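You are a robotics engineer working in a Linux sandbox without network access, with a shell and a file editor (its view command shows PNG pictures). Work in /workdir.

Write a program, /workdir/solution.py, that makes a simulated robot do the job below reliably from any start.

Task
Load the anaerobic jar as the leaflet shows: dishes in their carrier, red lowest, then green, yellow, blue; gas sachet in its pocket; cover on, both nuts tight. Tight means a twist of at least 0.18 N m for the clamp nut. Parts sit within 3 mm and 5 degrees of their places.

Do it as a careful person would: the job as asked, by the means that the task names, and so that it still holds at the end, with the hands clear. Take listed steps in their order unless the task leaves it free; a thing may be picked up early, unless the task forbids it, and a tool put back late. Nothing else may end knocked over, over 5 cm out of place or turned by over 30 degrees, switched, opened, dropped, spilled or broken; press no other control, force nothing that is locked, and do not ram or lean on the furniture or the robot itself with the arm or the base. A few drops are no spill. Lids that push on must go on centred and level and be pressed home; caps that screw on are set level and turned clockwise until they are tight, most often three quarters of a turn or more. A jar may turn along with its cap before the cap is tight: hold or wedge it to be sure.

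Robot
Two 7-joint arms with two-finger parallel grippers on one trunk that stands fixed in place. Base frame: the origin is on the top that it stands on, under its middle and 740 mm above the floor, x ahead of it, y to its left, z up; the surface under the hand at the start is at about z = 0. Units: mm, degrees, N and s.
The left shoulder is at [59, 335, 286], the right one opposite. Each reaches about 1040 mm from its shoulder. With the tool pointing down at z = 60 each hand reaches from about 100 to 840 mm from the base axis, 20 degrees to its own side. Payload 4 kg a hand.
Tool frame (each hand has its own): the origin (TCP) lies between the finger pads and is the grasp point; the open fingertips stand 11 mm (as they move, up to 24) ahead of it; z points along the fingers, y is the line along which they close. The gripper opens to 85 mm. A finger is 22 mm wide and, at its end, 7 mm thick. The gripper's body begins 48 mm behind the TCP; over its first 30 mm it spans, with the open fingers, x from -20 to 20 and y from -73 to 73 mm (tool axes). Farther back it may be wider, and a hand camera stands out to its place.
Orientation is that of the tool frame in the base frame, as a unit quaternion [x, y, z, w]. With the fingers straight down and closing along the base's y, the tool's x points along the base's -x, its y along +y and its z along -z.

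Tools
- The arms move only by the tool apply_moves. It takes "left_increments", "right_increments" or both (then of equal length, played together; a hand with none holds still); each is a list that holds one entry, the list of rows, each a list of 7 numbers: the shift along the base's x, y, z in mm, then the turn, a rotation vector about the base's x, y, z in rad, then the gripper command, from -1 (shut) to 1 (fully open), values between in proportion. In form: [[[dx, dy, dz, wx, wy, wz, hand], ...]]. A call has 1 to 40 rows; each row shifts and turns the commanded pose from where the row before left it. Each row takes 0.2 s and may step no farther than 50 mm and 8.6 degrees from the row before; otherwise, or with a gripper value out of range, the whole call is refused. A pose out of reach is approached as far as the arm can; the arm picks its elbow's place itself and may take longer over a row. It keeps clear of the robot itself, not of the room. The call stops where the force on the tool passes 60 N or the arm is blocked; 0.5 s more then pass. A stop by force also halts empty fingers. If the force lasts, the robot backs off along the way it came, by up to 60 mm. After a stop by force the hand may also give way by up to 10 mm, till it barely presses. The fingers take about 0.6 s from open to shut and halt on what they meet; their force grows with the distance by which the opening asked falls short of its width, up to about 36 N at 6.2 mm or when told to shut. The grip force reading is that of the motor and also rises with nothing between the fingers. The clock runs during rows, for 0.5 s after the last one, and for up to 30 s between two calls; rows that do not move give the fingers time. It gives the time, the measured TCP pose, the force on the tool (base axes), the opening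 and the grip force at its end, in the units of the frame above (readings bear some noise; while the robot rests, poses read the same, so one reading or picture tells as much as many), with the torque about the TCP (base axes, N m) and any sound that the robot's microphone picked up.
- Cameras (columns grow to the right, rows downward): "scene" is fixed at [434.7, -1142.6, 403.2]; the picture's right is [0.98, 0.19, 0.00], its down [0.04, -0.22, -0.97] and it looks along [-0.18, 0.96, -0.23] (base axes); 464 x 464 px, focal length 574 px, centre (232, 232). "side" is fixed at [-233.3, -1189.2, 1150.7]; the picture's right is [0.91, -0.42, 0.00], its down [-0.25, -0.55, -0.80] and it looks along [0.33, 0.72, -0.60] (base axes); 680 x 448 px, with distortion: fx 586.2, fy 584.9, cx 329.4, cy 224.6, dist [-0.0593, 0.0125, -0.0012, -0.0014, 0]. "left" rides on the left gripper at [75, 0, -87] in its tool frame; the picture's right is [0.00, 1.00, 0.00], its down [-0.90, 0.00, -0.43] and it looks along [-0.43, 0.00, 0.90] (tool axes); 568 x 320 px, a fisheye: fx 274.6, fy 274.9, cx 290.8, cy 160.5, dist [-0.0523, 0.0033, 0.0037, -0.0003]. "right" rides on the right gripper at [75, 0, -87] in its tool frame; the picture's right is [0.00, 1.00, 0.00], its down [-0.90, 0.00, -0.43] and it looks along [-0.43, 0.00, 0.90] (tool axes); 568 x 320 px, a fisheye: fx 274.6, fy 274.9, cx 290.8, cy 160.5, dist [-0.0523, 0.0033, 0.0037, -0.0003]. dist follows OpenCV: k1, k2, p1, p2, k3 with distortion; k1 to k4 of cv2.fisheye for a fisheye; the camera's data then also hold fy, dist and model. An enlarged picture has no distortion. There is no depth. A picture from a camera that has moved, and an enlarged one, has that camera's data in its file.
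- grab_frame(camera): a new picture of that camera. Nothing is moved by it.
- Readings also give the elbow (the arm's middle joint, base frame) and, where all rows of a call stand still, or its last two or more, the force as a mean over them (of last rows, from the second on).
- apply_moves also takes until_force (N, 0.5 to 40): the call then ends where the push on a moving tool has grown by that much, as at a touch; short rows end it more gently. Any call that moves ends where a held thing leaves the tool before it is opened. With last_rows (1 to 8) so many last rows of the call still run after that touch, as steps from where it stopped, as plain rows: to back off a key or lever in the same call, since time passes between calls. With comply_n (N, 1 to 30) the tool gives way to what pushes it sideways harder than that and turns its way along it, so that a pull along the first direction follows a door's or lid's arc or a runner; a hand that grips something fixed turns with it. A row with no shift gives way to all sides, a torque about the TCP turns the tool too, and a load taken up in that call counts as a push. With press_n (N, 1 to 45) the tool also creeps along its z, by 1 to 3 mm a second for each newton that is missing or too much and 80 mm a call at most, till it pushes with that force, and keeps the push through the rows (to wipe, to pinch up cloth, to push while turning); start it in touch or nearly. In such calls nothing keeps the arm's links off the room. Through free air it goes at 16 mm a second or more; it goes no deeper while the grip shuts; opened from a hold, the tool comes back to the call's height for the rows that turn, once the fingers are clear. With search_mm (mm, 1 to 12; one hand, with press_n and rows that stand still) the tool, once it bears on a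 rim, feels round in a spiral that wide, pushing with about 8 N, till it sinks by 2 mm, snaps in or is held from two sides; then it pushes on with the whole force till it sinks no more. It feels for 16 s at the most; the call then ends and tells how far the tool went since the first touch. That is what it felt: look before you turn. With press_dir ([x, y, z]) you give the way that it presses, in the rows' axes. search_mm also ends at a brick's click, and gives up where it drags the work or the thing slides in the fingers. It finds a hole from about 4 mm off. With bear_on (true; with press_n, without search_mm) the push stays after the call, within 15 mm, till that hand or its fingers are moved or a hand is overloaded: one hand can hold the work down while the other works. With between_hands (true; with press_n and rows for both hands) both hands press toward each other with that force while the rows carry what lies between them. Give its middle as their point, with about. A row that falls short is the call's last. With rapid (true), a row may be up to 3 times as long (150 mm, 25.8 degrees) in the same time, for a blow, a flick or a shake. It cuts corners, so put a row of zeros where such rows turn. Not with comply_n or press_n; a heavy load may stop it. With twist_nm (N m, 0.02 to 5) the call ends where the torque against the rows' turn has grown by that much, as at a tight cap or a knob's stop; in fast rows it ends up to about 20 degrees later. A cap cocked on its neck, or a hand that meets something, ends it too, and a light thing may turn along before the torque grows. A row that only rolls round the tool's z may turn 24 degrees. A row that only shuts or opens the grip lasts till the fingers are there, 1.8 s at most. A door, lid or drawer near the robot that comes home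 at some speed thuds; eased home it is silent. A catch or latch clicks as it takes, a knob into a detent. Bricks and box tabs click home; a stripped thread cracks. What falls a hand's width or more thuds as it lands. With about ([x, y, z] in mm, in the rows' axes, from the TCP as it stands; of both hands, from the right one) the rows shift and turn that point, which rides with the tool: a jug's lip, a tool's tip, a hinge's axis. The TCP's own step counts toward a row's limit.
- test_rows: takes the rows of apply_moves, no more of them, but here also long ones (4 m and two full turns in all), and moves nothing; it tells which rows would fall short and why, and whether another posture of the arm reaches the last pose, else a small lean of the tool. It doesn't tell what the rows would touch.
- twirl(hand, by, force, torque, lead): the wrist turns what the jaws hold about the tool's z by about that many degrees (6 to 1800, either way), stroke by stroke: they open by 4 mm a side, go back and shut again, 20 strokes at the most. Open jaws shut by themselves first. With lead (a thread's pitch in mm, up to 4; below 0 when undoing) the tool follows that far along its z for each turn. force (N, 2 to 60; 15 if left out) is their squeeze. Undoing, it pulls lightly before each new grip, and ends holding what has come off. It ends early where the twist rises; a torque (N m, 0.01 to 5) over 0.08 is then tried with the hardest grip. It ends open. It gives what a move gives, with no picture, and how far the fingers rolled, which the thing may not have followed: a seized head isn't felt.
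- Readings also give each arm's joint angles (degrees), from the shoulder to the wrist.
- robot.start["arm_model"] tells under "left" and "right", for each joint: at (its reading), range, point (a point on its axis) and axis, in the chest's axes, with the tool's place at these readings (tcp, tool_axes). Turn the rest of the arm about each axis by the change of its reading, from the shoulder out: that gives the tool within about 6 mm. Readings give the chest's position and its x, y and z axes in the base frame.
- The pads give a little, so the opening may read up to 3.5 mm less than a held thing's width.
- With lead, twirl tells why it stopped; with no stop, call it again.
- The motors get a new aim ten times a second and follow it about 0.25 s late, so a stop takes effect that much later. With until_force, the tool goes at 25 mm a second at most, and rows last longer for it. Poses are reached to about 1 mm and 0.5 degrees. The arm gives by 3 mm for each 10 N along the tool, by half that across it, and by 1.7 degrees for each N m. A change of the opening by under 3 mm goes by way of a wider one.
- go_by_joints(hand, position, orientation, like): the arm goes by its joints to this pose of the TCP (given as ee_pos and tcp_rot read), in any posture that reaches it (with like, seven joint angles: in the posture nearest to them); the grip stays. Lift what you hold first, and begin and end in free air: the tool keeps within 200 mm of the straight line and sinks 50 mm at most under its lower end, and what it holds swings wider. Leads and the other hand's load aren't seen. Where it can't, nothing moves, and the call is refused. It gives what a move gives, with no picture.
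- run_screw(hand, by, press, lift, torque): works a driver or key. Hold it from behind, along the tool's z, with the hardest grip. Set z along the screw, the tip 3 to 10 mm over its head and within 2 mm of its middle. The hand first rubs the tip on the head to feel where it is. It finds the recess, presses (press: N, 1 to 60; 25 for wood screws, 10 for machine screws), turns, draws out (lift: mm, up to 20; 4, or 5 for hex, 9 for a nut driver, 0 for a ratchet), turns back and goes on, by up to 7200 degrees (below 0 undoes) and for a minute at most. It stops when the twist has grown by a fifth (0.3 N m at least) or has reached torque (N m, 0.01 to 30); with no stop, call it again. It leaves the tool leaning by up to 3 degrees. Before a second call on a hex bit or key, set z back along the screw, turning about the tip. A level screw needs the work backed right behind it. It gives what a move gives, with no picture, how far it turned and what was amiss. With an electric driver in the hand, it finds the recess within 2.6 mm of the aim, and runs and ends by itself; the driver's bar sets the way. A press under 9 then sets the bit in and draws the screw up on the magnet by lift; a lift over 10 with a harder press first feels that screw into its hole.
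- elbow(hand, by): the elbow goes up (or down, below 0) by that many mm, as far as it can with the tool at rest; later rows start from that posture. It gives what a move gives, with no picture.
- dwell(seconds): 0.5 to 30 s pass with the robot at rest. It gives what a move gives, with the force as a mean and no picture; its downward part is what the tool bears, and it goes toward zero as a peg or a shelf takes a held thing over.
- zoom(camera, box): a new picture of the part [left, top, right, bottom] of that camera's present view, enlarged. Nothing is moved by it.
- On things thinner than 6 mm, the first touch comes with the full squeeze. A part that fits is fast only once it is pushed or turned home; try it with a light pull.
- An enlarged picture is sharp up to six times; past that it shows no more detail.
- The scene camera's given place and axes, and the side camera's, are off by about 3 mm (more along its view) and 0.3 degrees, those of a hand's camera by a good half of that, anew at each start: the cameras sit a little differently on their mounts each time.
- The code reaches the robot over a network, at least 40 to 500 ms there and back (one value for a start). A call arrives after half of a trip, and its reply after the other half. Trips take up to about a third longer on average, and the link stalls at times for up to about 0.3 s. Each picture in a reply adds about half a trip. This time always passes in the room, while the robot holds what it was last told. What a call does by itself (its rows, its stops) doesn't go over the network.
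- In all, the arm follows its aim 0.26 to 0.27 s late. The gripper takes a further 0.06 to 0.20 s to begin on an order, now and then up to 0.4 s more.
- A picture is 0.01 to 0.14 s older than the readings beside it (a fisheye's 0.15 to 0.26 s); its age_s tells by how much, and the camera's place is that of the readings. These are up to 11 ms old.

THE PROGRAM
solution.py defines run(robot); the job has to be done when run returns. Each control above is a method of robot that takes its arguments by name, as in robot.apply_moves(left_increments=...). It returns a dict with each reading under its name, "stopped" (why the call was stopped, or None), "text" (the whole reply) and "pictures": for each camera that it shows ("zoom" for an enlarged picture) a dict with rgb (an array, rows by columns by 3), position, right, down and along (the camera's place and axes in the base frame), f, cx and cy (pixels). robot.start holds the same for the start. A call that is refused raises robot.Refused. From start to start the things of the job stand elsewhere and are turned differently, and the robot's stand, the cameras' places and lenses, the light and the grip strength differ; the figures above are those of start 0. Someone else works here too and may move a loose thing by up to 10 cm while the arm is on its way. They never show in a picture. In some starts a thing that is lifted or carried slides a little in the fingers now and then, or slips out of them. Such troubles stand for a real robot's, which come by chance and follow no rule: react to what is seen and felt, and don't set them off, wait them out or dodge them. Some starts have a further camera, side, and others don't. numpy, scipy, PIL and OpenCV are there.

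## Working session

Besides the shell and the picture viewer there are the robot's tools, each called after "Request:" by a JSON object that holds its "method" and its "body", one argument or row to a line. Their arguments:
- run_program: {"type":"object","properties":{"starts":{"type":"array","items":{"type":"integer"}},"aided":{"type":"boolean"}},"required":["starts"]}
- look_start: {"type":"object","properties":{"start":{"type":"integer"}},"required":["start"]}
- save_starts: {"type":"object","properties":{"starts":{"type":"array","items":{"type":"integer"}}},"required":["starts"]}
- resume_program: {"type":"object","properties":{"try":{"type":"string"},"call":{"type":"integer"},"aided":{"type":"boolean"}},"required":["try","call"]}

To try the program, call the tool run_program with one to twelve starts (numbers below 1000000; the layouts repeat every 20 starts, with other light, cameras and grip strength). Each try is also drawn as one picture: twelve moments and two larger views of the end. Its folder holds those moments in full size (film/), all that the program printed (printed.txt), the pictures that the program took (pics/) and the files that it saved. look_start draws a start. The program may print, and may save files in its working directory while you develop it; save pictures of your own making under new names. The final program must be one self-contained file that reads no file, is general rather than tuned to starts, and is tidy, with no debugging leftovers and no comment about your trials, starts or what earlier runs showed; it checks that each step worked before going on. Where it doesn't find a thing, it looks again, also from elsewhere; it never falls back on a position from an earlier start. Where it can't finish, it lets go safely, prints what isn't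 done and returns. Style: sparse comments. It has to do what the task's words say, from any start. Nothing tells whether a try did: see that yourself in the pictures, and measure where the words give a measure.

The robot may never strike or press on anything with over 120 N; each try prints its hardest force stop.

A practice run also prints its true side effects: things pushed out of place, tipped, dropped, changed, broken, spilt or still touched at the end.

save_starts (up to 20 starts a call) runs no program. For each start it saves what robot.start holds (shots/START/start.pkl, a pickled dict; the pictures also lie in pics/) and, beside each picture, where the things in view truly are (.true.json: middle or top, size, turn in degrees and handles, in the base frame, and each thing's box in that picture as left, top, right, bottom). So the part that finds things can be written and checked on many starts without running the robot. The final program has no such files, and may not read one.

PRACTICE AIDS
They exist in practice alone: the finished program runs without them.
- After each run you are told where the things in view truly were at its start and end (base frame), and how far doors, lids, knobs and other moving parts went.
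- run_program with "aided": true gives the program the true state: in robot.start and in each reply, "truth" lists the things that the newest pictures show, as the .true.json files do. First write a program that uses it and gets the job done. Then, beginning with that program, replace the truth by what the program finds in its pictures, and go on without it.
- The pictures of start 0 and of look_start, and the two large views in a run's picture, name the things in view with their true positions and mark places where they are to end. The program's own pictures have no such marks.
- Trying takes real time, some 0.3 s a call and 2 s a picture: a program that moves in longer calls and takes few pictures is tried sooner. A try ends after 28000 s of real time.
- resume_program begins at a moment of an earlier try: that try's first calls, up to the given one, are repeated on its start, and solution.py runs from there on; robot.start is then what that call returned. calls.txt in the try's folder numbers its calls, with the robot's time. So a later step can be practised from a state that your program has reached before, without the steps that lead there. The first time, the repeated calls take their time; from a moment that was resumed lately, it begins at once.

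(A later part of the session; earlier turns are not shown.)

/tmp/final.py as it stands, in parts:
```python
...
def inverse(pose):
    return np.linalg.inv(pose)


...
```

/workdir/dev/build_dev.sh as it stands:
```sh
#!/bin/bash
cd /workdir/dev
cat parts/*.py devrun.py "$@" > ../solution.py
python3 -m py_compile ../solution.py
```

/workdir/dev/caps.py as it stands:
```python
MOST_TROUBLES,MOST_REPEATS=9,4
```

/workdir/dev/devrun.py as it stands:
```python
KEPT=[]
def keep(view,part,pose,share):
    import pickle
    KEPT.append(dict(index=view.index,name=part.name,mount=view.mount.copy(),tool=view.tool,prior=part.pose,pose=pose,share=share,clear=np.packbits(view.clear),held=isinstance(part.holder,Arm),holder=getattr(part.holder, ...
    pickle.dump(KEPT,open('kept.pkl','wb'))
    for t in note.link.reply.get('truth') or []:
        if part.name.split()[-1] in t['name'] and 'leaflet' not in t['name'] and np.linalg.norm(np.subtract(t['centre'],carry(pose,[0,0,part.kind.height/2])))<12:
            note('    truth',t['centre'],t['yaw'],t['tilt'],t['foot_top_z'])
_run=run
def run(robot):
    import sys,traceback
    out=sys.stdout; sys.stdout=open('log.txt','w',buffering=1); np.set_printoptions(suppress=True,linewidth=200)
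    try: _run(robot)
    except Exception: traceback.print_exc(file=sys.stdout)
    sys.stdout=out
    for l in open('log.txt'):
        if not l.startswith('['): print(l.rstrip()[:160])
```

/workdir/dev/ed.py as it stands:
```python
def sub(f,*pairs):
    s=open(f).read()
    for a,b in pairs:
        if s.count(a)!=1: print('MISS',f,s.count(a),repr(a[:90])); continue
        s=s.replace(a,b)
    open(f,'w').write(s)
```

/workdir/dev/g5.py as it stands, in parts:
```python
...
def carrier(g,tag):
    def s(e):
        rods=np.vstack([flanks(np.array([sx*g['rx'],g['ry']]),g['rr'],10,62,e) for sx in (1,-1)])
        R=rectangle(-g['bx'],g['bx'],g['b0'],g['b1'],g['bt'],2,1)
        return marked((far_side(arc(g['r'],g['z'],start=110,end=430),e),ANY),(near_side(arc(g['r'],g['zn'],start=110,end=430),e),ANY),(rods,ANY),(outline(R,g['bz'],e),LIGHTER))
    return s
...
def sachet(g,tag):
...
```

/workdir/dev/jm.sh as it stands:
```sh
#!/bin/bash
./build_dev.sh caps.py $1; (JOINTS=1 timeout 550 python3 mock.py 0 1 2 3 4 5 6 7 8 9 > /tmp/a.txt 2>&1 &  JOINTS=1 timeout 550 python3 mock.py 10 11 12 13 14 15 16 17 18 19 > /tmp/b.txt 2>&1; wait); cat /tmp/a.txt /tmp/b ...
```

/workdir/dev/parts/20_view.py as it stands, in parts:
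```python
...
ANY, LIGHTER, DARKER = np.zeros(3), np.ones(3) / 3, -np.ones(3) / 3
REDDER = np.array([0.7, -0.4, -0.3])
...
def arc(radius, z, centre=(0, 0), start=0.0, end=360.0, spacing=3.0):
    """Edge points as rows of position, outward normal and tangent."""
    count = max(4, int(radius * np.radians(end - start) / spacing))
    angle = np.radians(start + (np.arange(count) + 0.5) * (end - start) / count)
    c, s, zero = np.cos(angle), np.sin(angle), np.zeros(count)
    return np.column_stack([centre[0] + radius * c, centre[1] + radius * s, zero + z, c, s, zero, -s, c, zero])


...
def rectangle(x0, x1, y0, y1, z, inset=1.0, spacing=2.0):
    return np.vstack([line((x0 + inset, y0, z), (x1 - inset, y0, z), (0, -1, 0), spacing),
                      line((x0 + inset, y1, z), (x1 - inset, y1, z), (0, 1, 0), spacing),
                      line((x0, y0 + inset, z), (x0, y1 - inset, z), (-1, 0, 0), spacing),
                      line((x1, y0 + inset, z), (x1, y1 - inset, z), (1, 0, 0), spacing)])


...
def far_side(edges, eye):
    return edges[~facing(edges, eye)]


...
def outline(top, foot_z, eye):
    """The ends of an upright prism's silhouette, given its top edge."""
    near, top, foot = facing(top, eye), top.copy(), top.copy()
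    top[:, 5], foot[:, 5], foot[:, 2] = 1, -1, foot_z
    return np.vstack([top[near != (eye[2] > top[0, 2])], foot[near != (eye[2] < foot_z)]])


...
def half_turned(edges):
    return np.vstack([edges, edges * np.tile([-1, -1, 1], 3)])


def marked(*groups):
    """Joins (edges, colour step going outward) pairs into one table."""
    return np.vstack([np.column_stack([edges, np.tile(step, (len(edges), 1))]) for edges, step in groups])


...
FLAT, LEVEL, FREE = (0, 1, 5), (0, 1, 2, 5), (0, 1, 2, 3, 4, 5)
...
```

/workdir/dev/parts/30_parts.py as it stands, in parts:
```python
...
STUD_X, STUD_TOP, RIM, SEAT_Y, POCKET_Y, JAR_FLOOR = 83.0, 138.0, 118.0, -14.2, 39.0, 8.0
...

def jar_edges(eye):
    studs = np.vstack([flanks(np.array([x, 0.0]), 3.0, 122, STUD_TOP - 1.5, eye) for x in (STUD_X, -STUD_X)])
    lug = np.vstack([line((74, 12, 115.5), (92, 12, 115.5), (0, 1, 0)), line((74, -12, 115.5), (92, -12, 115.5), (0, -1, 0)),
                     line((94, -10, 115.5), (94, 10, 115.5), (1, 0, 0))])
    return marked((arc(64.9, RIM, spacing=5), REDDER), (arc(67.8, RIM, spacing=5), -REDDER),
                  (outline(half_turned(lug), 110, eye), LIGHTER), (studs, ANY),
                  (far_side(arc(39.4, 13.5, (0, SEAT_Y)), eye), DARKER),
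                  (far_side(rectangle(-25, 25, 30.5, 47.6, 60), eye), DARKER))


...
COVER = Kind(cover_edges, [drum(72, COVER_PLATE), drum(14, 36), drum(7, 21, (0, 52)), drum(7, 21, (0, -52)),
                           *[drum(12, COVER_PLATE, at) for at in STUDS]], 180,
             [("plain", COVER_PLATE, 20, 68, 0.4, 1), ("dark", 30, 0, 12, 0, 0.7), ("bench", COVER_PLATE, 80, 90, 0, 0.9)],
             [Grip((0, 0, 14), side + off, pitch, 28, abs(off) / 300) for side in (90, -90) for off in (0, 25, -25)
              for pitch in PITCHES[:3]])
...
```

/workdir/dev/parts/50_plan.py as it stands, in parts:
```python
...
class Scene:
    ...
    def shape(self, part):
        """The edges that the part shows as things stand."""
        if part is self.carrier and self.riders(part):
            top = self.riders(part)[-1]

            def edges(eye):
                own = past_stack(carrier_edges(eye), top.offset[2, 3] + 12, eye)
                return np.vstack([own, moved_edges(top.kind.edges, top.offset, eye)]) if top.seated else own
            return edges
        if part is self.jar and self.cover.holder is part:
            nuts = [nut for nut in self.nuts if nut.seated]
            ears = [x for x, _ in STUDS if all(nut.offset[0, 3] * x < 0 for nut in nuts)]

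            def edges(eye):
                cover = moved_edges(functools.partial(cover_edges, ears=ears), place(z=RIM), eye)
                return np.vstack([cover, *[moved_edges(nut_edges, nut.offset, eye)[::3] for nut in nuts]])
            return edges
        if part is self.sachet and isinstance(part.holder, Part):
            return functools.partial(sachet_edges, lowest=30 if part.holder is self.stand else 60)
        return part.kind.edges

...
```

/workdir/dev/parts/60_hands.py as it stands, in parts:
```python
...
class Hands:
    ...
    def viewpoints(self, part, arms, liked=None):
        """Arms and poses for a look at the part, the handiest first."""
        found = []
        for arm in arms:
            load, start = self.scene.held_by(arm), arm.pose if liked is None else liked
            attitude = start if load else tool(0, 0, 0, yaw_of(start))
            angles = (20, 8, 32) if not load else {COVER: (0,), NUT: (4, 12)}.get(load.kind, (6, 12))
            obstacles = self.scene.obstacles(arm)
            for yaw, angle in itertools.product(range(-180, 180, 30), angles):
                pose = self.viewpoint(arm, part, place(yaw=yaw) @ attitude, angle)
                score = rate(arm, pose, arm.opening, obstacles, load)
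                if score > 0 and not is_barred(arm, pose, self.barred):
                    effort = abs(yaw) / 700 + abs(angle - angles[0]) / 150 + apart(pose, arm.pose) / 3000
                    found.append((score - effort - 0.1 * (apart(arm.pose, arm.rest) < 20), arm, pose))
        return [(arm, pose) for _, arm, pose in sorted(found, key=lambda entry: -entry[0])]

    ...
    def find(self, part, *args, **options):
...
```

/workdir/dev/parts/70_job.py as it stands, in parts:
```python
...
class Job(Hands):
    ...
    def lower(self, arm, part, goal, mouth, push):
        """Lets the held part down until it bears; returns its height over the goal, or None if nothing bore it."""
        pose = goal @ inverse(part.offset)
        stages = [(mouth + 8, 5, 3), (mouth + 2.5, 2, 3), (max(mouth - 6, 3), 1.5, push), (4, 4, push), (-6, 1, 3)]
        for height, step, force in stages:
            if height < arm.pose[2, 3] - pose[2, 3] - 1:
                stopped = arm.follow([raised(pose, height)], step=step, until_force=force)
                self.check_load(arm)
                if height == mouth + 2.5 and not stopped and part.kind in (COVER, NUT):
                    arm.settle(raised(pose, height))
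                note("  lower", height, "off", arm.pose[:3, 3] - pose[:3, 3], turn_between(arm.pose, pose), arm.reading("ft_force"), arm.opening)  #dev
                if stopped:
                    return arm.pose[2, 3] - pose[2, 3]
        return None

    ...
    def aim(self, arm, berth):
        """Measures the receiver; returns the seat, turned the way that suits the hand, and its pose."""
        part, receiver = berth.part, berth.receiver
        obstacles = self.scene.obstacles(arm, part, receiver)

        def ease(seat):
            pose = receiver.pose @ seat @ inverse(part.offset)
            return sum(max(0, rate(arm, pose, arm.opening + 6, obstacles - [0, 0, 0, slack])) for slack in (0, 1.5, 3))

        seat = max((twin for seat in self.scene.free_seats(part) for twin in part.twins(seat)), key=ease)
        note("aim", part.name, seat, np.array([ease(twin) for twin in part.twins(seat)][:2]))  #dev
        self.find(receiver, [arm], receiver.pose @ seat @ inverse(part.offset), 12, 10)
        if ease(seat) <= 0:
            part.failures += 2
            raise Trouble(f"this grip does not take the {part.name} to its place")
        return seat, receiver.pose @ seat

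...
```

```bash
cd /workdir/dev; cat > /tmp/e.py <<'EOF'
from ed import sub
sub('parts/30_parts.py',
('''def jar_edges(eye):
''','''def jar_edges(eye, seat=True, pocket=True):
'''),
('''    return marked((arc(64.9, RIM, spacing=5), REDDER), (arc(67.8, RIM, spacing=5), -REDDER),
                  (outline(half_turned(lug), 110, eye), LIGHTER), (studs, ANY),
                  (far_side(arc(39.4, 13.5, (0, SEAT_Y)), eye), DARKER),
                  (far_side(rectangle(-25, 25, 30.5, 47.6, 60), eye), DARKER))
''','''    inside = [arc(39.4, 13.5, (0, SEAT_Y))] * seat + [rectangle(-25, 25, 30.5, 47.6, 60)] * pocket
    return marked((arc(64.9, RIM, spacing=5), REDDER), (arc(67.8, RIM, spacing=5), -REDDER),
                  (outline(half_turned(lug), 110, eye), LIGHTER), (studs, ANY),
                  *[(far_side(edges, eye), DARKER) for edges in inside])
'''))
sub('parts/50_plan.py',
('''        if part is self.sachet and isinstance(part.holder, Part):
''','''        if part is self.jar:
            return functools.partial(jar_edges, seat=self.carrier.holder is not part, pocket=self.sachet.holder is not part)
        if part is self.sachet and isinstance(part.holder, Part):
'''))
sub('parts/60_hands.py',
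('''            obstacles = self.scene.obstacles(arm)
            for yaw, angle in itertools.product(range(-180, 180, 30), angles):
''','''            # A held cover hides the jar's lugs unless its ears run along them.
            yaws = (0, -12, 12, -168, 168, 180) if load is self.scene.cover else range(-180, 180, 30)
            obstacles = self.scene.obstacles(arm)
            for yaw, angle in itertools.product(yaws, angles):
'''))
sub('parts/70_job.py',
('''        self.find(receiver, [arm], receiver.pose @ seat @ inverse(part.offset), 12, 10)
''','''        self.find(receiver, [arm], receiver.pose @ seat @ inverse(part.offset), 12, 10, LEVEL if part.kind is COVER else FLAT)
        receiver.offset[2, 3] = 0.0
'''),
('''(4, 4, push), (-6, 1, 3)]''','''(4, 4, push),
                  (-6, 1, max(3, push / 2))]'''))
EOF
PYTHONPATH=. python3 /tmp/e.py; grep -n "jar_edges\|JAR.edges" parts/*.py; ./jm.sh
```

```text
parts/30_parts.py:9:def jar_edges(eye, seat=True, pocket=True):
parts/30_parts.py:157:JAR = Kind(jar_edges, [drum(72, RIM, inner=58), *[drum(13, 116, at) for at in STUDS],
parts/50_plan.py:84:            return functools.partial(jar_edges, seat=self.carrier.holder is not part, pocket=self.sachet.holder is not part)
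parts/60_hands.py:208:        pose, share = fit(views, JAR.edges, jar.pose, ranges=(4, 3, 2, 1.5, 0.8, 0.6), mounts=True)

0 True 1028 s 74 pics 677 calls 3 detours 0 19 [] wall (158, 'left', 432, 58, 149) elbows 11 ('left', 494, 323, 218, 451, 49) ('right', 345, 958, 310, -371, 388)
1 True 996 s 72 pics 655 calls 2 detours 0 14 [] wall (172, 'right', 543, 33, 174) elbows 10 ('left', 398, 304, 294, 398, 332) ('right', 406, 178, 316, -363, 375)
2 True 1075 s 74 pics 691 calls 3 detours 0 17 [] wall (130, 'left', 441, -86, 149) elbows 8 ('left', 345, 269, 323, 321, 352) ('right', 410, 418, 295, -381, 389)
3 True 960 s 70 pics 621 calls 1 detours 0 15 [] wall (160, 'left', 411, -34, 149) elbows 9 ('left', 398, 471, 280, 400, 400) ('right', 428, 185, 280, -400, 400)
4 True 1082 s 74 pics 688 calls 3 detours 0 17 [] wall (122, 'left', 505, 86, 149) elbows 13 ('left', 353, 404, 280, 400, 400) ('right', 405, 175, 325, -357, 367)
5 True 953 s 72 pics 623 calls 2 detours 0 17 [] wall (229, 'right', 546, -58, 192) elbows 9 ('left', 342, 213, 355, 309, 273) ('right', 432, 177, 313, -369, 376)
6 True 1082 s 74 pics 702 calls 2 detours 1 18 [] wall (257, 'left', 508, 165, 194) elbows 14 ('left', 493, 239, 154, 441, 27) ('right', 403, 193, 331, -341, 362)
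7 True 996 s 74 pics 649 calls 3 detours 0 20 [] wall (249, 'right', 508, 12, 189) elbows 8 ('left', 369, 265, 280, 400, 400) ('right', 426, 179, 299, -384, 386)
8 True 1065 s 76 pics 699 calls 4 detours 0 18 [] wall (249, 'left', 490, 121, 106) elbows 10 ('left', 388, 838, 304, 169, 163) ('right', 429, 165, 280, -400, 400)
9 True 968 s 70 pics 630 calls 1 detours 0 15 [] wall (224, 'right', 492, 82, 113) elbows 8 ('left', 386, 379, 309, 353, 348) ('right', 391, 675, 280, -400, 400)
10 True 964 s 70 pics 627 calls 1 detours 0 16 [] wall (210, 'left', 530, 282, 174) elbows 9 ('left', 345, 254, 344, 337, 172) ('right', 431, 355, 298, -383, 385)
11 True 1015 s 74 pics 664 calls 3 detours 0 20 [] wall (213, 'left', 532, -51, 174) elbows 9 ('left', 389, 184, 316, 361, 370) ('right', 418, 153, 308, -371, 378)
12 True 959 s 70 pics 628 calls 1 detours 0 13 [] wall (237, 'right', 378, -66, 149) elbows 6 ('left', 377, 261, 343, 325, 101) ('right', 407, 177, 280, -400, 400)
13 True 1009 s 76 pics 674 calls 4 detours 0 18 [] wall (187, 'left', 346, 340, 26) elbows 9 ('left', 415, 139, 307, 365, 370) ('right', 413, 557, 280, -400, 400)
14 True 1009 s 70 pics 654 calls 0 detours 1 18 [] wall (48, 'right', 380, -350, 400) elbows 11 ('left', 420, 306, 589, 518, 24) ('right', 406, 718, 280, -400, 400)
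15 True 1072 s 74 pics 702 calls 3 detours 0 19 [] wall (209, 'left', 526, 216, 174) elbows 16 ('left', 428, 142, 280, 400, 400) ('right', 401, 173, 325, -355, 367)
16 True 1020 s 72 pics 663 calls 2 detours 0 14 [] wall (144, 'right', 389, -3, 149) elbows 11 ('left', 372, 610, 289, 394, 385) ('right', 390, 327, 280, -400, 400)
17 True 1071 s 76 pics 691 calls 4 detours 0 20 [] wall (121, 'left', 510, -82, 149) elbows 14 ('left', 433, 219, 518, 404, 26) ('right', 389, 184, 280, -400, 400)
18 True 895 s 70 pics 593 calls 1 detours 0 16 [] wall (157, 'right', 424, -9, 149) elbows 6 ('left', 353, 489, 310, 321, 347) ('right', 421, 173, 280, -400, 400)
19 True 920 s 68 pics 598 calls 0 detours 0 14 [] wall (97, 'left', 461, -38, 149) elbows 7 ('left', 373, 481, 284, 396, 397) ('right', 351, 905, 281, -399, 399)
```

```bash
cd /workdir/dev; sed -i 's/^        receiver.offset\[2, 3\] = 0.0/        self.scene.jar.offset[2, 3] = 0.0/' parts/70_job.py; ./build_dev.sh caps.py; sed -n 1,200p mock.py; nproc
```

```text
import sys,pickle,json,os,time,random,numpy as np
from scipy.spatial.transform import Rotation as R
os.makedirs(f'/tmp/mock{os.getpid()}',exist_ok=True); os.chdir(f'/tmp/mock{os.getpid()}')
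G={}; exec(compile(open('/workdir/solution.py').read(),'solution.py','exec'),G)
globals().update({k:G[k] for k in 'place inverse apart yaw_of carry drum Part at_height'.split()})
TRUTH=json.load(open('/workdir/dev/truth.json')); CHAOS=float(os.environ.get('CHAOS',0))
NAMES={'jar':'jar','carrier':'carrier','red dish':'red','green dish':'green','yellow dish':'yellow','blue dish':'blue','sachet stand':'sachet','cover':'cover','first nut':'nut1','second nut':'nut2'}
W=dict(dish=56.2,carrier=10.9,sachet=39.9,cover=27.9,nut=26)
JOINTS=int(os.environ.get('JOINTS',0)); exec(open('/workdir/dev/chain.py').read(),G); Chain=G['Chain']
CORNERS=np.vstack([G['box_points'](*b,500) for b in G['hand_boxes'](85)])
class Hand:
    def __init__(s,m,side): s.m,s.side=m,side
    @property
    def pose(s):
        T=np.eye(4); T[:3,3]=s.m.s[s.side+'_ee_pos']; T[:3,:3]=R.from_quat(s.m.s[s.side+'_tcp_rot']).as_matrix(); return T
class Mock:
    class Refused(Exception): pass
    def __init__(s,i):
        s.start=pickle.load(open(f'/workdir/shots/{i%20}/start.pkl','rb')); s.s={k:v for k,v in s.start.items() if k not in('pictures','arm_model')}; s.pics=0; s.T=T=TRUTH[str(i%20)]
        s.w=G['Scene']([]); s.by={p.name:p for p in s.w.parts}; s.hands={k:Hand(s,k) for k in('left','right')}; s.rng=random.Random(i); s.thread={}; s.events=[]
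        s.ch={k:Chain(s.start,k) for k in s.hands}; s.q={}; s.far={k:[] for k in s.hands}; s.elbows=0
        s.n=np.array([.707,-.707] if i%20==14 else [1.,0]); s.back=s.n@T.get('leaflet',[630,0])[:2]+165; s.wall=(999,)
        for n,k in NAMES.items(): s.by[n].offset=place(*T[k][:2],0,T[k][2])
        for p in s.rng.sample([p for p in s.w.parts if p.holder is None],int(os.environ.get('SHUFFLE',0))):
            for _ in range(60):
                a,d=s.rng.uniform(0,6.283),s.rng.uniform(50,100); P=place(d*np.cos(a),d*np.sin(a))@p.pose@place(yaw=s.rng.uniform(-30,30))
                L=place(*T['leaflet'][:2],0,T['leaflet'][2]) if 'leaflet' in T else place(720,0,0,-90); q=carry(inverse(L),P[:3,3])
                if (q[1]+p.kind.radius<-115 or abs(q[0])>230+p.kind.radius) and 20+p.kind.radius<P[0,3]<560 and -400<P[1,3]<480 and all(apart(P,place(*at))>r+p.kind.radius+15 for at,r in G['ROBOT_COLUMNS']) and all(apart(P,q.pose)>q.kind.radius+p.kind.radius+float(os.environ.get('GAP',15)) for q in s.w.parts if q is not p and q.holder is None):
                    p.offset=P; s.events.append(f'{p.name} {P[:2,3].round()} {yaw_of(P):.0f}'); break
    def support(s,p):
        w=s.w; P=p.pose; best=(0,None)
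        if p in w.dishes and apart(P,w.carrier.pose)<9: best=(w.carrier.pose[2,3]+3+15*len(w.riders(w.carrier)),w.carrier)
        if p is w.sachet and apart(P,w.stand.pose)<5: best=(5,w.stand)
        if apart(P,w.jar.pose)<90: best=(136.3 if p in w.nuts else 118 if p is w.cover else 8,w.jar)
        return best
    def drop(s,p):
        z,h=s.support(p); P=p.pose; p.holder=None; p.offset=place(*P[:2,3],z,yaw_of(P)); p.pass_to(h)
        if p in s.w.nuts and h: s.thread[p]=133.5; p.offset[2,3]=133.5
    def apply_moves(s,**k):
        stop=t0=None
        for side,h in s.hands.items():
            rows=k.get(side+'_increments',[[]])[0]; assert len(rows)<=40
            for r in rows:
                assert np.linalg.norm(r[:3])<=50 and np.degrees(np.linalg.norm(r[3:6]))<=(24 if not any(r[:2]) else 8.6) and abs(r[6])<=1,r
                s.s[side+'_ee_pos']=list(np.add(s.s[side+'_ee_pos'],r[:3])); s.s[side+'_tcp_rot']=list((R.from_rotvec(r[3:6])*R.from_quat(s.s[side+'_tcp_rot'])).as_quat())
                s.s['time']+=max(0.2,np.linalg.norm(r[:3])/25 if 'until_force' in k else 0); s.s[side+'_wrist_torque']=[0,0,0]
                if side in s.q and (any(r[:5]) or abs(r[5])>0):
                    s.q[side]=s.ch[side].step(s.q[side],h.pose); s.far[side].append((abs(s.ch[side].fk(s.q[side])[1][3][1]),round(s.s['time']),*h.pose[:3,3].round().tolist()))
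                if JOINTS: s.wall=min(s.wall,(round(s.back-(carry(h.pose,CORNERS)[:,:2]@s.n).max()),side,*h.pose[:3,3].round().tolist()))
                p=next((p for p in s.w.parts if p.holder is h),None)
                if r[6]>-1:
                    s.s[side+'_width']=(r[6]+1)*42.5
                    if p: s.drop(p)
                elif not p:
                    c=[q for q in s.w.parts if q.kind.grips and min(np.linalg.norm((q.pose@g.pose-h.pose)[:3,3]) for g in q.kind.grips[:12])<13]
                    s.s[side+'_width']=W[c[-1].name.split()[-1]] if c else 0
                    if c and c[-1] in s.thread:
                        n=c[-1]; s.thread[n]+=np.degrees(r[5])/360; n.offset=at_height(n.offset@place(yaw=np.degrees(r[5])),max(127,s.thread[n])); tq=max(0,127-s.thread[n])*2; t0=tq if t0 is None else t0; s.s[side+'_wrist_torque']=[0,0,tq]
                        if tq-t0>k.get('twist_nm',9): stop='twist'; break
                    elif c: c[-1].pass_to(h)
                elif r[2]<0 and 'until_force' in k and p.pose[2,3]<s.support(p)[0]:
                    s.s[side+'_ee_pos'][2]+=s.support(p)[0]-p.pose[2,3]; stop='force'; break
                elif r[2]>10 and p is not s.w.sachet and s.rng.random()<CHAOS*0.04 and s.support(p)[1] is None:
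                    s.drop(p); s.s[side+'_width']=0; stop='left'; s.events.append('slip '+p.name); break
            if len(rows)>8 and s.rng.random()<CHAOS*0.02:
                p=s.rng.choice([p for p in s.w.parts if p.holder is None])
                for _ in range(30):
                    P=place(s.rng.uniform(-70,70),s.rng.uniform(-70,70))@p.pose@place(yaw=s.rng.uniform(-30,30))
                    if 120<P[0,3]<470 and abs(P[1,3])<300 and all(apart(P,q.pose)>q.kind.radius+p.kind.radius+25 for q in s.w.parts if q is not p and q.holder is None): p.offset=P; s.events.append('moved '+p.name); break
            s.s[side+'_ft_force']=[0,0,k.get('press_n',0)]
        s.s['time']+=0.8; return s.reply(stop)
    def reply(s,stop=None):
        for a in s.job.arms: s.s[a.side+'_elbow']=s.ch[a.side].fk(s.q[a.side])[1][3] if a.side in s.q else a.posture(s.hands[a.side].pose)[0]
        return dict(s.s,stopped=stop)
    def go_by_joints(s,hand,position,orientation,like): s.s[hand+'_ee_pos']=position; s.s[hand+'_tcp_rot']=orientation; s.s['time']+=4; JOINTS and s.q.update({hand:s.ch[hand].solve(s.job.arms[hand=='right'],s.hands[hand].pose)}); return s.reply()
    def elbow(s,hand,by):
        s.elbows+=1; s.s['time']+=2
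        if hand in s.q:
            a,ch=s.job.arms[hand=='right'],s.ch[hand]; P=s.hands[hand].pose; e=a.posture(P)[0]; d0=np.linalg.norm(ch.fk(s.q[hand])[1][3]-e)
            for _ in range(400):
                J,T,p=ch.jac(s.q[hand])
                if np.linalg.norm(p[3]-e)<min(80,max(0.5*d0,20)): break
                n=np.linalg.svd(J)[2][-1]; s.q[hand]=ch.step(min((s.q[hand]+k*n for k in (2,-2)),key=lambda q:np.linalg.norm(ch.fk(q)[1][3]-e)),P)
        return s.reply()
    def test_rows(s,**k): return {'every row is in reach':1}
    def zoom(s,camera,box=(0,0,5,5)):
        s.pics+=1; assert 0<=box[0]<box[2]<=568 and 0<=box[1]<box[3]<=320,box
        T=s.hands[camera].pose; p=dict(rgb=np.zeros((8,8,3)),position=T[:3,:3]@[75,0,-87]+T[:3,3],right=T[:3,1],down=T[:3,:3]@[-.9024,0,-.4309],along=T[:3,:3]@[-.4309,0,.9024],f=300,cx=284,cy=284)
        return {'pictures':{'zoom':p,camera:p}}
    grab_frame=zoom
G['View'].is_speckled=lambda *a:False
def match(self,view,part,spread,turned,free=None):
    self.scene.shape(part)(np.array([50.,60,200]))
    if part.name=='stud': return True
    for q in m.w.parts:
        if (q.kind in part.guises or q.name==part.name) and np.linalg.norm((q.pose-part.pose)[:3,3])<spread+3:
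            P=min(q.twins(q.pose),key=lambda t:abs(G['wrap'](yaw_of(t)-yaw_of(part.pose))))
            if abs(G['wrap'](yaw_of(P)-yaw_of(part.pose)))<turned+6: self.scene.note_place(part,P); return True
    return False
class Chart:
    def __init__(s,v): pass
    def candidates(s,signs,lift=0): return [(1.0,place(*p.pose[:2,3]+[2,-3])) for p in m.w.parts if p.kind.signs and p.kind.signs[0]==signs[0] and abs(p.pose[2,3]-lift)<6]
    def surroundings(s,parts):
        pts=[drum(r,330,at) for at,r in G['ROBOT_COLUMNS']]
        if 'leaflet' in m.T: pts.append(carry(place(*m.T['leaflet'][:2],0,m.T['leaflet'][2]),[(x,-99-float(os.environ.get('NEAR',0))+150*t,15+265*t) for x in np.arange(-215,216,10) for t in np.linspace(0,1,30)]))
        if os.environ.get('PESS'):
            L=m.T.get('leaflet',[710,0,-90]); pts.append(carry(place(*L[:2],0,L[2]),[(x,y,z) for x in np.arange(-215,216,10) for y in (-99,-60,-20) for z in range(0,346,15)]))
            pts.append([(x,y,z) for x in (575,610,650) for y in range(-540,-250,10) for z in range(0,346,15)])
            pts.append([(x,530,z) for x in range(0,720,10) for z in range(0,346,15)])
        return np.vstack(pts)
G['Hands'].match=match; G['Chart']=Chart; G['fit']=lambda v,e,p,*a,**k:(p,0.9); G['keep']=lambda *a:0
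init=G['Job'].__init__
def ini(self,robot): init(self,robot); robot.job=self
G['Job'].__init__=ini
for i in map(int,sys.argv[1:]):
    m=Mock(i); t=time.time(); print('==',i); G['run'](m); L=open('log.txt').read(); os.system(f'cp log.txt /tmp/mocklog{i}.txt')
    ok=all(d.holder is m.w.carrier and abs(yaw_of(d.offset))<3 for d in m.w.dishes) and all(p.holder is m.w.jar for p in (m.w.carrier,m.w.sachet,m.w.cover,*m.w.nuts)) and all(v<126.9 for v in m.thread.values())
    print('  ',ok,round(m.s['time']),'s',m.pics,'pics',m.job.link.count,'calls',L.count('detour'),'detours',L.count('carrier first'),round(time.time()-t),m.events)
    if JOINTS: print('     wall',m.wall,'elbows',m.elbows,*[(k,round(max(v)[0]),*max(v)[1:]) for k,v in m.far.items()])
2
```

```bash
cd /workdir/dev; (SHUFFLE=4 timeout 560 python3 mock.py $(seq 20 44) > /tmp/a.txt 2>&1 & SHUFFLE=4 timeout 560 python3 mock.py $(seq 45 69) > /tmp/b.txt 2>&1; wait); cat /tmp/a.txt /tmp/b.txt | grep -v "^\[\|is loaded" | tr -d '\n' | sed 's/== /\n/g; s/  */ /g; s/\.0//g' | cut -c1-200; echo
```

```text
20 True 1006 s 76 pics 662 calls 4 detours 0 16 ['red dish [204. 375.] -122', 'yellow dish [272. 417.] 146', 'cover [ 430. -151.] -41', 'first nut [196. 274.] -74']
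21 True 989 s 74 pics 653 calls 2 detours 1 20 ['red dish [169. 354.] -17', 'first nut [534. -45.] -113', 'carrier [234. 424.] 1', 'blue dish [130. -21.] 1']
22 True 964 s 72 pics 615 calls 2 detours 0 17 ['red dish [187. 17.] 75', 'green dish [ 241. -163.] 135', 'jar [415. 10.] -179', 'yellow dish [389. 207.] -39']
23 True 997 s 72 pics 644 calls 2 detours 0 16 ['yellow dish [ 99. 166.] 9', 'cover [ 328. -376.] -40', 'jar [371. -84.] -173', 'sachet stand [ 165. -393.] -102']
24 True 1095 s 74 pics 690 calls 3 detours 0 14 ['first nut [267. 31.] 4', 'red dish [232. 207.] 17', 'green dish [387. 314.] 69', 'cover [ 454. -250.] 139']
25 True 963 s 74 pics 632 calls 3 detours 0 16 ['first nut [246. 239.] -75', 'jar [351. -39.] -80', 'green dish [483. 85.] 100', 'sachet stand [ 179. -331.] -117']
26 True 1008 s 72 pics 654 calls 1 detours 1 12 ['green dish [379. 410.] -118', 'sachet stand [ 204. -192.] -86', 'first nut [ 175. -117.] 43', 'yellow dish [101. 146.] -155']
27 True 989 s 74 pics 648 calls 3 detours 0 11 ['second nut [271. 373.] 90', 'yellow dish [531. 225.] 170', 'carrier [432. 278.] 22', 'cover [ 419. -270.] -53']
28 True 1029 s 74 pics 675 calls 3 detours 0 11 ['cover [ 443. -137.] 54', 'red dish [321. 360.] 23', 'carrier [468. 152.] -19', 'sachet stand [ 244. -275.] -111']
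29 True 968 s 72 pics 629 calls 2 detours 0 10 ['carrier [258. 104.] -160', 'cover [ 441. -250.] -95', 'blue dish [221. 17.] 18', 'yellow dish [300. 324.] 178']
30 True 956 s 70 pics 613 calls 1 detours 0 10 ['carrier [362. 160.] 66', 'yellow dish [206. 148.] -111', 'sachet stand [ 196. -153.] -104']
31 True 889 s 70 pics 588 calls 1 detours 0 8 ['jar [367. -88.] -106', 'second nut [ 269. -178.] 113', 'cover [ 447. -278.] 136', 'first nut [235. 56.] -2']
32 True 906 s 68 pics 589 calls 0 detours 0 8 ['cover [ 430. -348.] 55', 'green dish [319. 341.] -24', 'red dish [407. 220.] 107', 'second nut [485. -79.] -46']
33 True 969 s 72 pics 636 calls 2 detours 0 12 ['sachet stand [ 290. -337.] -80', 'red dish [192. 210.] 67', 'green dish [340. 403.] 100', 'first nut [177. -88.] 2']
34 True 1062 s 76 pics 687 calls 3 detours 1 13 ['carrier [215. 425.] -44', 'blue dish [ 80. 111.] -45', 'jar [483. 197.] -86', 'first nut [169. 94.] -120']
35 True 1019 s 72 pics 665 calls 2 detours 0 11 ['carrier [300. 475.] 176', 'blue dish [163. 219.] -112', 'red dish [467. 282.] -52', 'sachet stand [ 221. -198.] -68']
36 True 950 s 70 pics 612 calls 1 detours 0 13 ['blue dish [ 444. -190.] 43', 'jar [317. -78.] 176', 'carrier [367. 178.] -54', 'first nut [430. 219.] 151']
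37 True 994 s 74 pics 647 calls 3 detours 0 14 ['sachet stand [ 241. -200.] -91', 'cover [ 408. -308.] -113', 'jar [459. -18.] -171', 'blue dish [ 84. -158.] -63']
38 True 938 s 70 pics 604 calls 1 detours 0 11 ['first nut [164. 116.] -82', 'sachet stand [ 222. -395.] -118', 'cover [ 403. -326.] -24', 'jar [411. -38.] -6']
39 True 944 s 72 pics 616 calls 2 detours 0 16 ['green dish [164. 89.] -144', 'yellow dish [298. 223.] 25', 'first nut [ 299. -127.] 82']
40 True 975 s 74 pics 648 calls 3 detours 0 12 ['second nut [120. 213.] 108', 'carrier [371. 222.] -133', 'jar [310. 9.] 130', 'cover [ 452. -213.] -32']
41 True 1003 s 74 pics 657 calls 3 detours 0 13 ['first nut [520. 113.] -104', 'blue dish [ 194. -111.] -41', 'green dish [525. 336.] -129', 'cover [ 443. -106.] -100']
42 True 1073 s 74 pics 684 calls 3 detours 0 13 ['cover [ 421. -364.] -96', 'jar [ 420. -147.] -162', 'yellow dish [232. 201.] -94', 'sachet stand [ 255. -208.] -100']
43 True 973 s 70 pics 632 calls 1 detours 0 11 ['jar [283. -77.] -171', 'yellow dish [ 99. 111.] 32', 'red dish [426. 346.] -132', 'green dish [297. 212.] 17']
44 True 1087 s 76 pics 691 calls 4 detours 0 11 ['first nut [217. 132.] -25', 'carrier [ 84. 120.] -43', 'cover [ 402. -223.] 117', 'second nut [270. 199.] -63']
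45 True 940 s 72 pics 615 calls 2 detours 0 15 ['yellow dish [174. -42.] -134', 'first nut [260. 117.] -102', 'second nut [ 65. -83.] -104', 'red dish [201. 406.] -172']
46 True 1038 s 76 pics 688 calls 3 detours 1 20 ['cover [ 453. -245.] -164', 'first nut [129. 26.] 81', 'jar [354. 225.] -44', 'yellow dish [122. 177.] -159']
47 True 983 s 74 pics 641 calls 3 detours 0 20 ['blue dish [137. -48.] -166', 'cover [ 388. -156.] -67', 'first nut [210. 150.] 77', 'yellow dish [502. 59.] 179']
48 True 1037 s 78 pics 683 calls 5 detours 0 21 ['carrier [449. 34.] -22', 'blue dish [298. -80.] -102', 'red dish [269. 243.] 3', 'yellow dish [214. 332.] 153']
49 True 936 s 70 pics 609 calls 1 detours 0 13 ['cover [ 421. -121.] -92', 'blue dish [264. 39.] -13', 'first nut [140. 120.] 170']
50 True 932 s 70 pics 608 calls 1 detours 0 11 ['second nut [194. 27.] -140', 'yellow dish [235. 166.] -157', 'blue dish [ 145. -102.] -6', 'sachet stand [ 214. -185.] -91']
51 True 956 s 74 pics 628 calls 3 detours 0 13 ['green dish [406. 110.] -133', 'carrier [458. 230.] -120', 'red dish [172. 59.] 119', 'cover [ 459. -273.] 99']
52 True 963 s 72 pics 630 calls 2 detours 0 10 ['yellow dish [225. 199.] 171', 'jar [246. -60.] 4', 'second nut [417. -42.] -42', 'first nut [ 401. -107.] -87']
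53 True 977 s 76 pics 651 calls 4 detours 0 12 ['sachet stand [ 227. -369.] -102', 'green dish [251. 372.] 132', 'second nut [129. -91.] 178', 'yellow dish [165. 342.] -176']
54 True 1052 s 76 pics 686 calls 3 detours 1 14 ['red dish [520. 295.] 85', 'second nut [232. 267.] 151', 'yellow dish [535. 437.] 81', 'green dish [282. 309.] -8']
55 True 988 s 72 pics 649 calls 2 detours 0 10 ['cover [ 365. -186.] 8', 'green dish [373. 275.] -29', 'red dish [441. 218.] 4', 'blue dish [252. 160.] -142']
56 True 913 s 68 pics 591 calls 0 detours 0 8 ['carrier [370. 153.] -79', 'jar [246. 22.] 150', 'second nut [ 144. -183.] 124', 'blue dish [ 314. -146.] 44']
57 True 1019 s 74 pics 658 calls 3 detours 0 11 ['jar [442. -10.] 166', 'blue dish [141. -83.] -47', 'sachet stand [ 350. -174.] -114', 'cover [ 418. -388.] -98']
58 True 917 s 72 pics 601 calls 2 detours 0 11 ['sachet stand [ 198. -306.] -121', 'green dish [418. 126.] 55', 'carrier [458. 217.] 47', 'blue dish [ 55. -98.] 105']
59 True 966 s 72 pics 627 calls 2 detours 0 14 ['green dish [118. 73.] -166', 'cover [ 398. -355.] 141', 'second nut [277. 133.] -73', 'jar [ 396. -127.] 148']
60 True 1038 s 76 pics 683 calls 4 detours 0 14 ['yellow dish [267. 439.] 151', 'sachet stand [ 123. -173.] -134', 'red dish [115. 235.] -154', 'second nut [66. 65.] 71']
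61 True 978 s 72 pics 643 calls 2 detours 0 11 ['second nut [406. 259.] 93', 'red dish [254. 276.] -72', 'green dish [549. 340.] 180', 'first nut [557. 97.] -107']
62 True 1078 s 76 pics 686 calls 4 detours 0 17 ['sachet stand [ 251. -199.] -51', 'red dish [224. -6.] 78', 'cover [ 402. -349.] -93', 'first nut [ 249. -272.] 121']
63 True 962 s 72 pics 623 calls 2 detours 0 15 ['second nut [100. 76.] 135', 'sachet stand [ 154. -398.] -88', 'yellow dish [ 83. 228.] 65', 'red dish [300. 264.] -115']
64 True 1040 s 74 pics 663 calls 3 detours 0 10 ['second nut [264. 184.] -35', 'cover [ 361. -184.] 97', 'first nut [215. 144.] -27', 'yellow dish [391. 363.] 80']
65 True 1000 s 74 pics 651 calls 2 detours 1 17 ['first nut [314. 138.] -92', 'yellow dish [138. 64.] -130', 'carrier [158. 237.] 139', 'second nut [ 88. 103.] -113']
66 True 1027 s 74 pics 673 calls 2 detours 1 12 ['cover [ 463. -238.] -147', 'yellow dish [145. 179.] -143', 'first nut [209. -80.] 62', 'sachet stand [ 280. -274.] -81']
67 True 979 s 74 pics 639 calls 3 detours 0 11 ['cover [ 360. -255.] -80', 'sachet stand [ 149. -181.] -139', 'first nut [175. 139.] 108', 'green dish [104. 182.] -155']
68 True 1046 s 76 pics 686 calls 4 detours 0 13 ['second nut [ 54. -116.] 180', 'carrier [475. 47.] -34', 'cover [ 447. -150.] 35', 'yellow dish [235. 376.] 152']
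69 True 899 s 70 pics 592 calls 1 detours 0 9 ['jar [432. 39.] -104', 'cover [ 443. -270.] -105', 'red dish [362. 361.] -48', 'sachet stand [ 322. -135.] -99']
```

```bash
cd /workdir/dev; ./build_dev.sh caps.py; python3 build_final.py /tmp/final_check.py; wc -l /tmp/final_check.py ../solution.py; ls ../runs | tail -5
```

```text
unused ['_']
undefined set()
1882 lines; longest 126 over 120: 22 over 130: 0
  1881 /tmp/final_check.py
  1939 ../solution.py
  3820 total
030_start2
031_start62
031_start74
032_start66
032_start94
```

Request:
{"method": "run_program", "body": {
  "starts": [117,104]
}}

```text
start 117: the program ran to its end; ended at 1248 s after 799 calls; force stops 0; side effects: none; picture: runs/033_start117/film.png
truly, at the start (base frame, mm): anaerobic jar middle [449.0, -83.0, 69.0], turned -173.0 degrees; dish carrier middle [404.0, 321.0, 50.0], turned -78.0 degrees; culture dish middle [208.0, 411.0, 8.0], turned -125.0 degrees; culture dish middle [288.0, -47.0, 8.0], turned 90.0 degrees; culture dish middle [268.0, 205.0, 8.0], turned -89.0 degrees; culture dish middle [62.0, -112.0, 8.0], turned -34.0 degrees; gas sachet middle [299.0, -164.0, 53.0], turned -103.0 degrees; jar cover middle [461.0, -306.0, 18.0], turned -83.0 degrees; clamp nut middle [391.0, 221.0, 9.0], turned -22.0 degrees; clamp nut middle [178.0, -295.0, 9.0], turned 102.0 degrees; sachet stand middle [299.0, -164.0, 15.0], turned -103.0 degrees; jar leaflet middle [682.0, -107.0, 133.0], turned -88.0 degrees
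truly, at the end (base frame, mm): anaerobic jar middle [450.0, -84.0, 69.0], turned -176.0 degrees; dish carrier middle [449.0, -75.0, 58.0], turned -175.0 degrees; culture dish middle [449.0, -72.0, 19.0], turned -175.0 degrees; culture dish middle [449.0, -73.0, 33.0], turned -175.0 degrees; culture dish middle [449.0, -72.0, 48.0], turned -176.0 degrees; culture dish middle [449.0, -73.0, 63.0], turned -175.0 degrees; gas sachet middle [452.0, -122.0, 56.0], turned 4.0 degrees; jar cover middle [451.0, -84.0, 136.0], turned 4.0 degrees; clamp nut middle [533.0, -78.0, 136.0], turned 161.0 degrees; clamp nut middle [367.0, -91.0, 136.0], turned -12.0 degrees; float bell middle [370.0, -460.0, 18.0], turned -90.0 degrees; silicone bung middle [290.0, -540.0, 16.0], turned -90.0 degrees
Trying again: the green dish is not where it was expected.
Trying again: the right hand has no way there.
Trying again: the right hand has no way there.
Trying again: the right hand has no way there.
Trying again: the right hand has no way there.
Not done: the second nut is not tight.

start 104: the program ran to its end; ended at 1336 s after 789 calls; force stops 0; side effects: none; picture: runs/033_start104/film.png
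truly, at the start (base frame, mm): anaerobic jar middle [444.0, 69.0, 69.0], turned 177.0 degrees; dish carrier middle [137.0, 145.0, 50.0], turned -59.0 degrees; culture dish middle [329.0, 217.0, 8.0], turned 3.0 degrees; culture dish middle [448.0, 292.0, 8.0], turned 42.0 degrees; culture dish middle [318.0, 362.0, 8.0], turned 97.0 degrees; culture dish middle [156.0, -28.0, 8.0], turned -137.0 degrees; gas sachet middle [208.0, -176.0, 53.0], turned -101.0 degrees; jar cover middle [426.0, -163.0, 18.0], turned 109.0 degrees; clamp nut middle [264.0, 88.0, 9.0], turned -8.0 degrees; clamp nut middle [312.0, 147.0, 9.0], turned -50.0 degrees; sachet stand middle [208.0, -176.0, 15.0], turned -101.0 degrees; jar leaflet middle [694.0, 80.0, 133.0], turned -96.0 degrees
truly, at the end (base frame, mm): anaerobic jar middle [443.0, 72.0, 69.0], turned 175.0 degrees; dish carrier middle [444.0, 82.0, 58.0], turned 176.0 degrees; culture dish middle [445.0, 84.0, 19.0], turned 176.0 degrees; culture dish middle [445.0, 84.0, 33.0], turned 176.0 degrees; culture dish middle [445.0, 85.0, 48.0], turned 176.0 degrees; culture dish middle [446.0, 84.0, 63.0], turned 176.0 degrees; gas sachet middle [441.0, 33.0, 56.0], turned 175.0 degrees; jar cover middle [443.0, 71.0, 136.0], turned -5.0 degrees; clamp nut middle [360.0, 78.0, 136.0], turned 49.0 degrees; clamp nut middle [526.0, 65.0, 136.0], turned -88.0 degrees; silicone bung middle [290.0, -440.0, 16.0], turned -90.0 degrees; float bell middle [370.0, -360.0, 18.0], turned -90.0 degrees; fermentation flask middle [340.0, -600.0, 83.0], turned -90.0 degrees
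Trying again: the green dish slipped out of the fingers.
The jar is loaded and closed.
```

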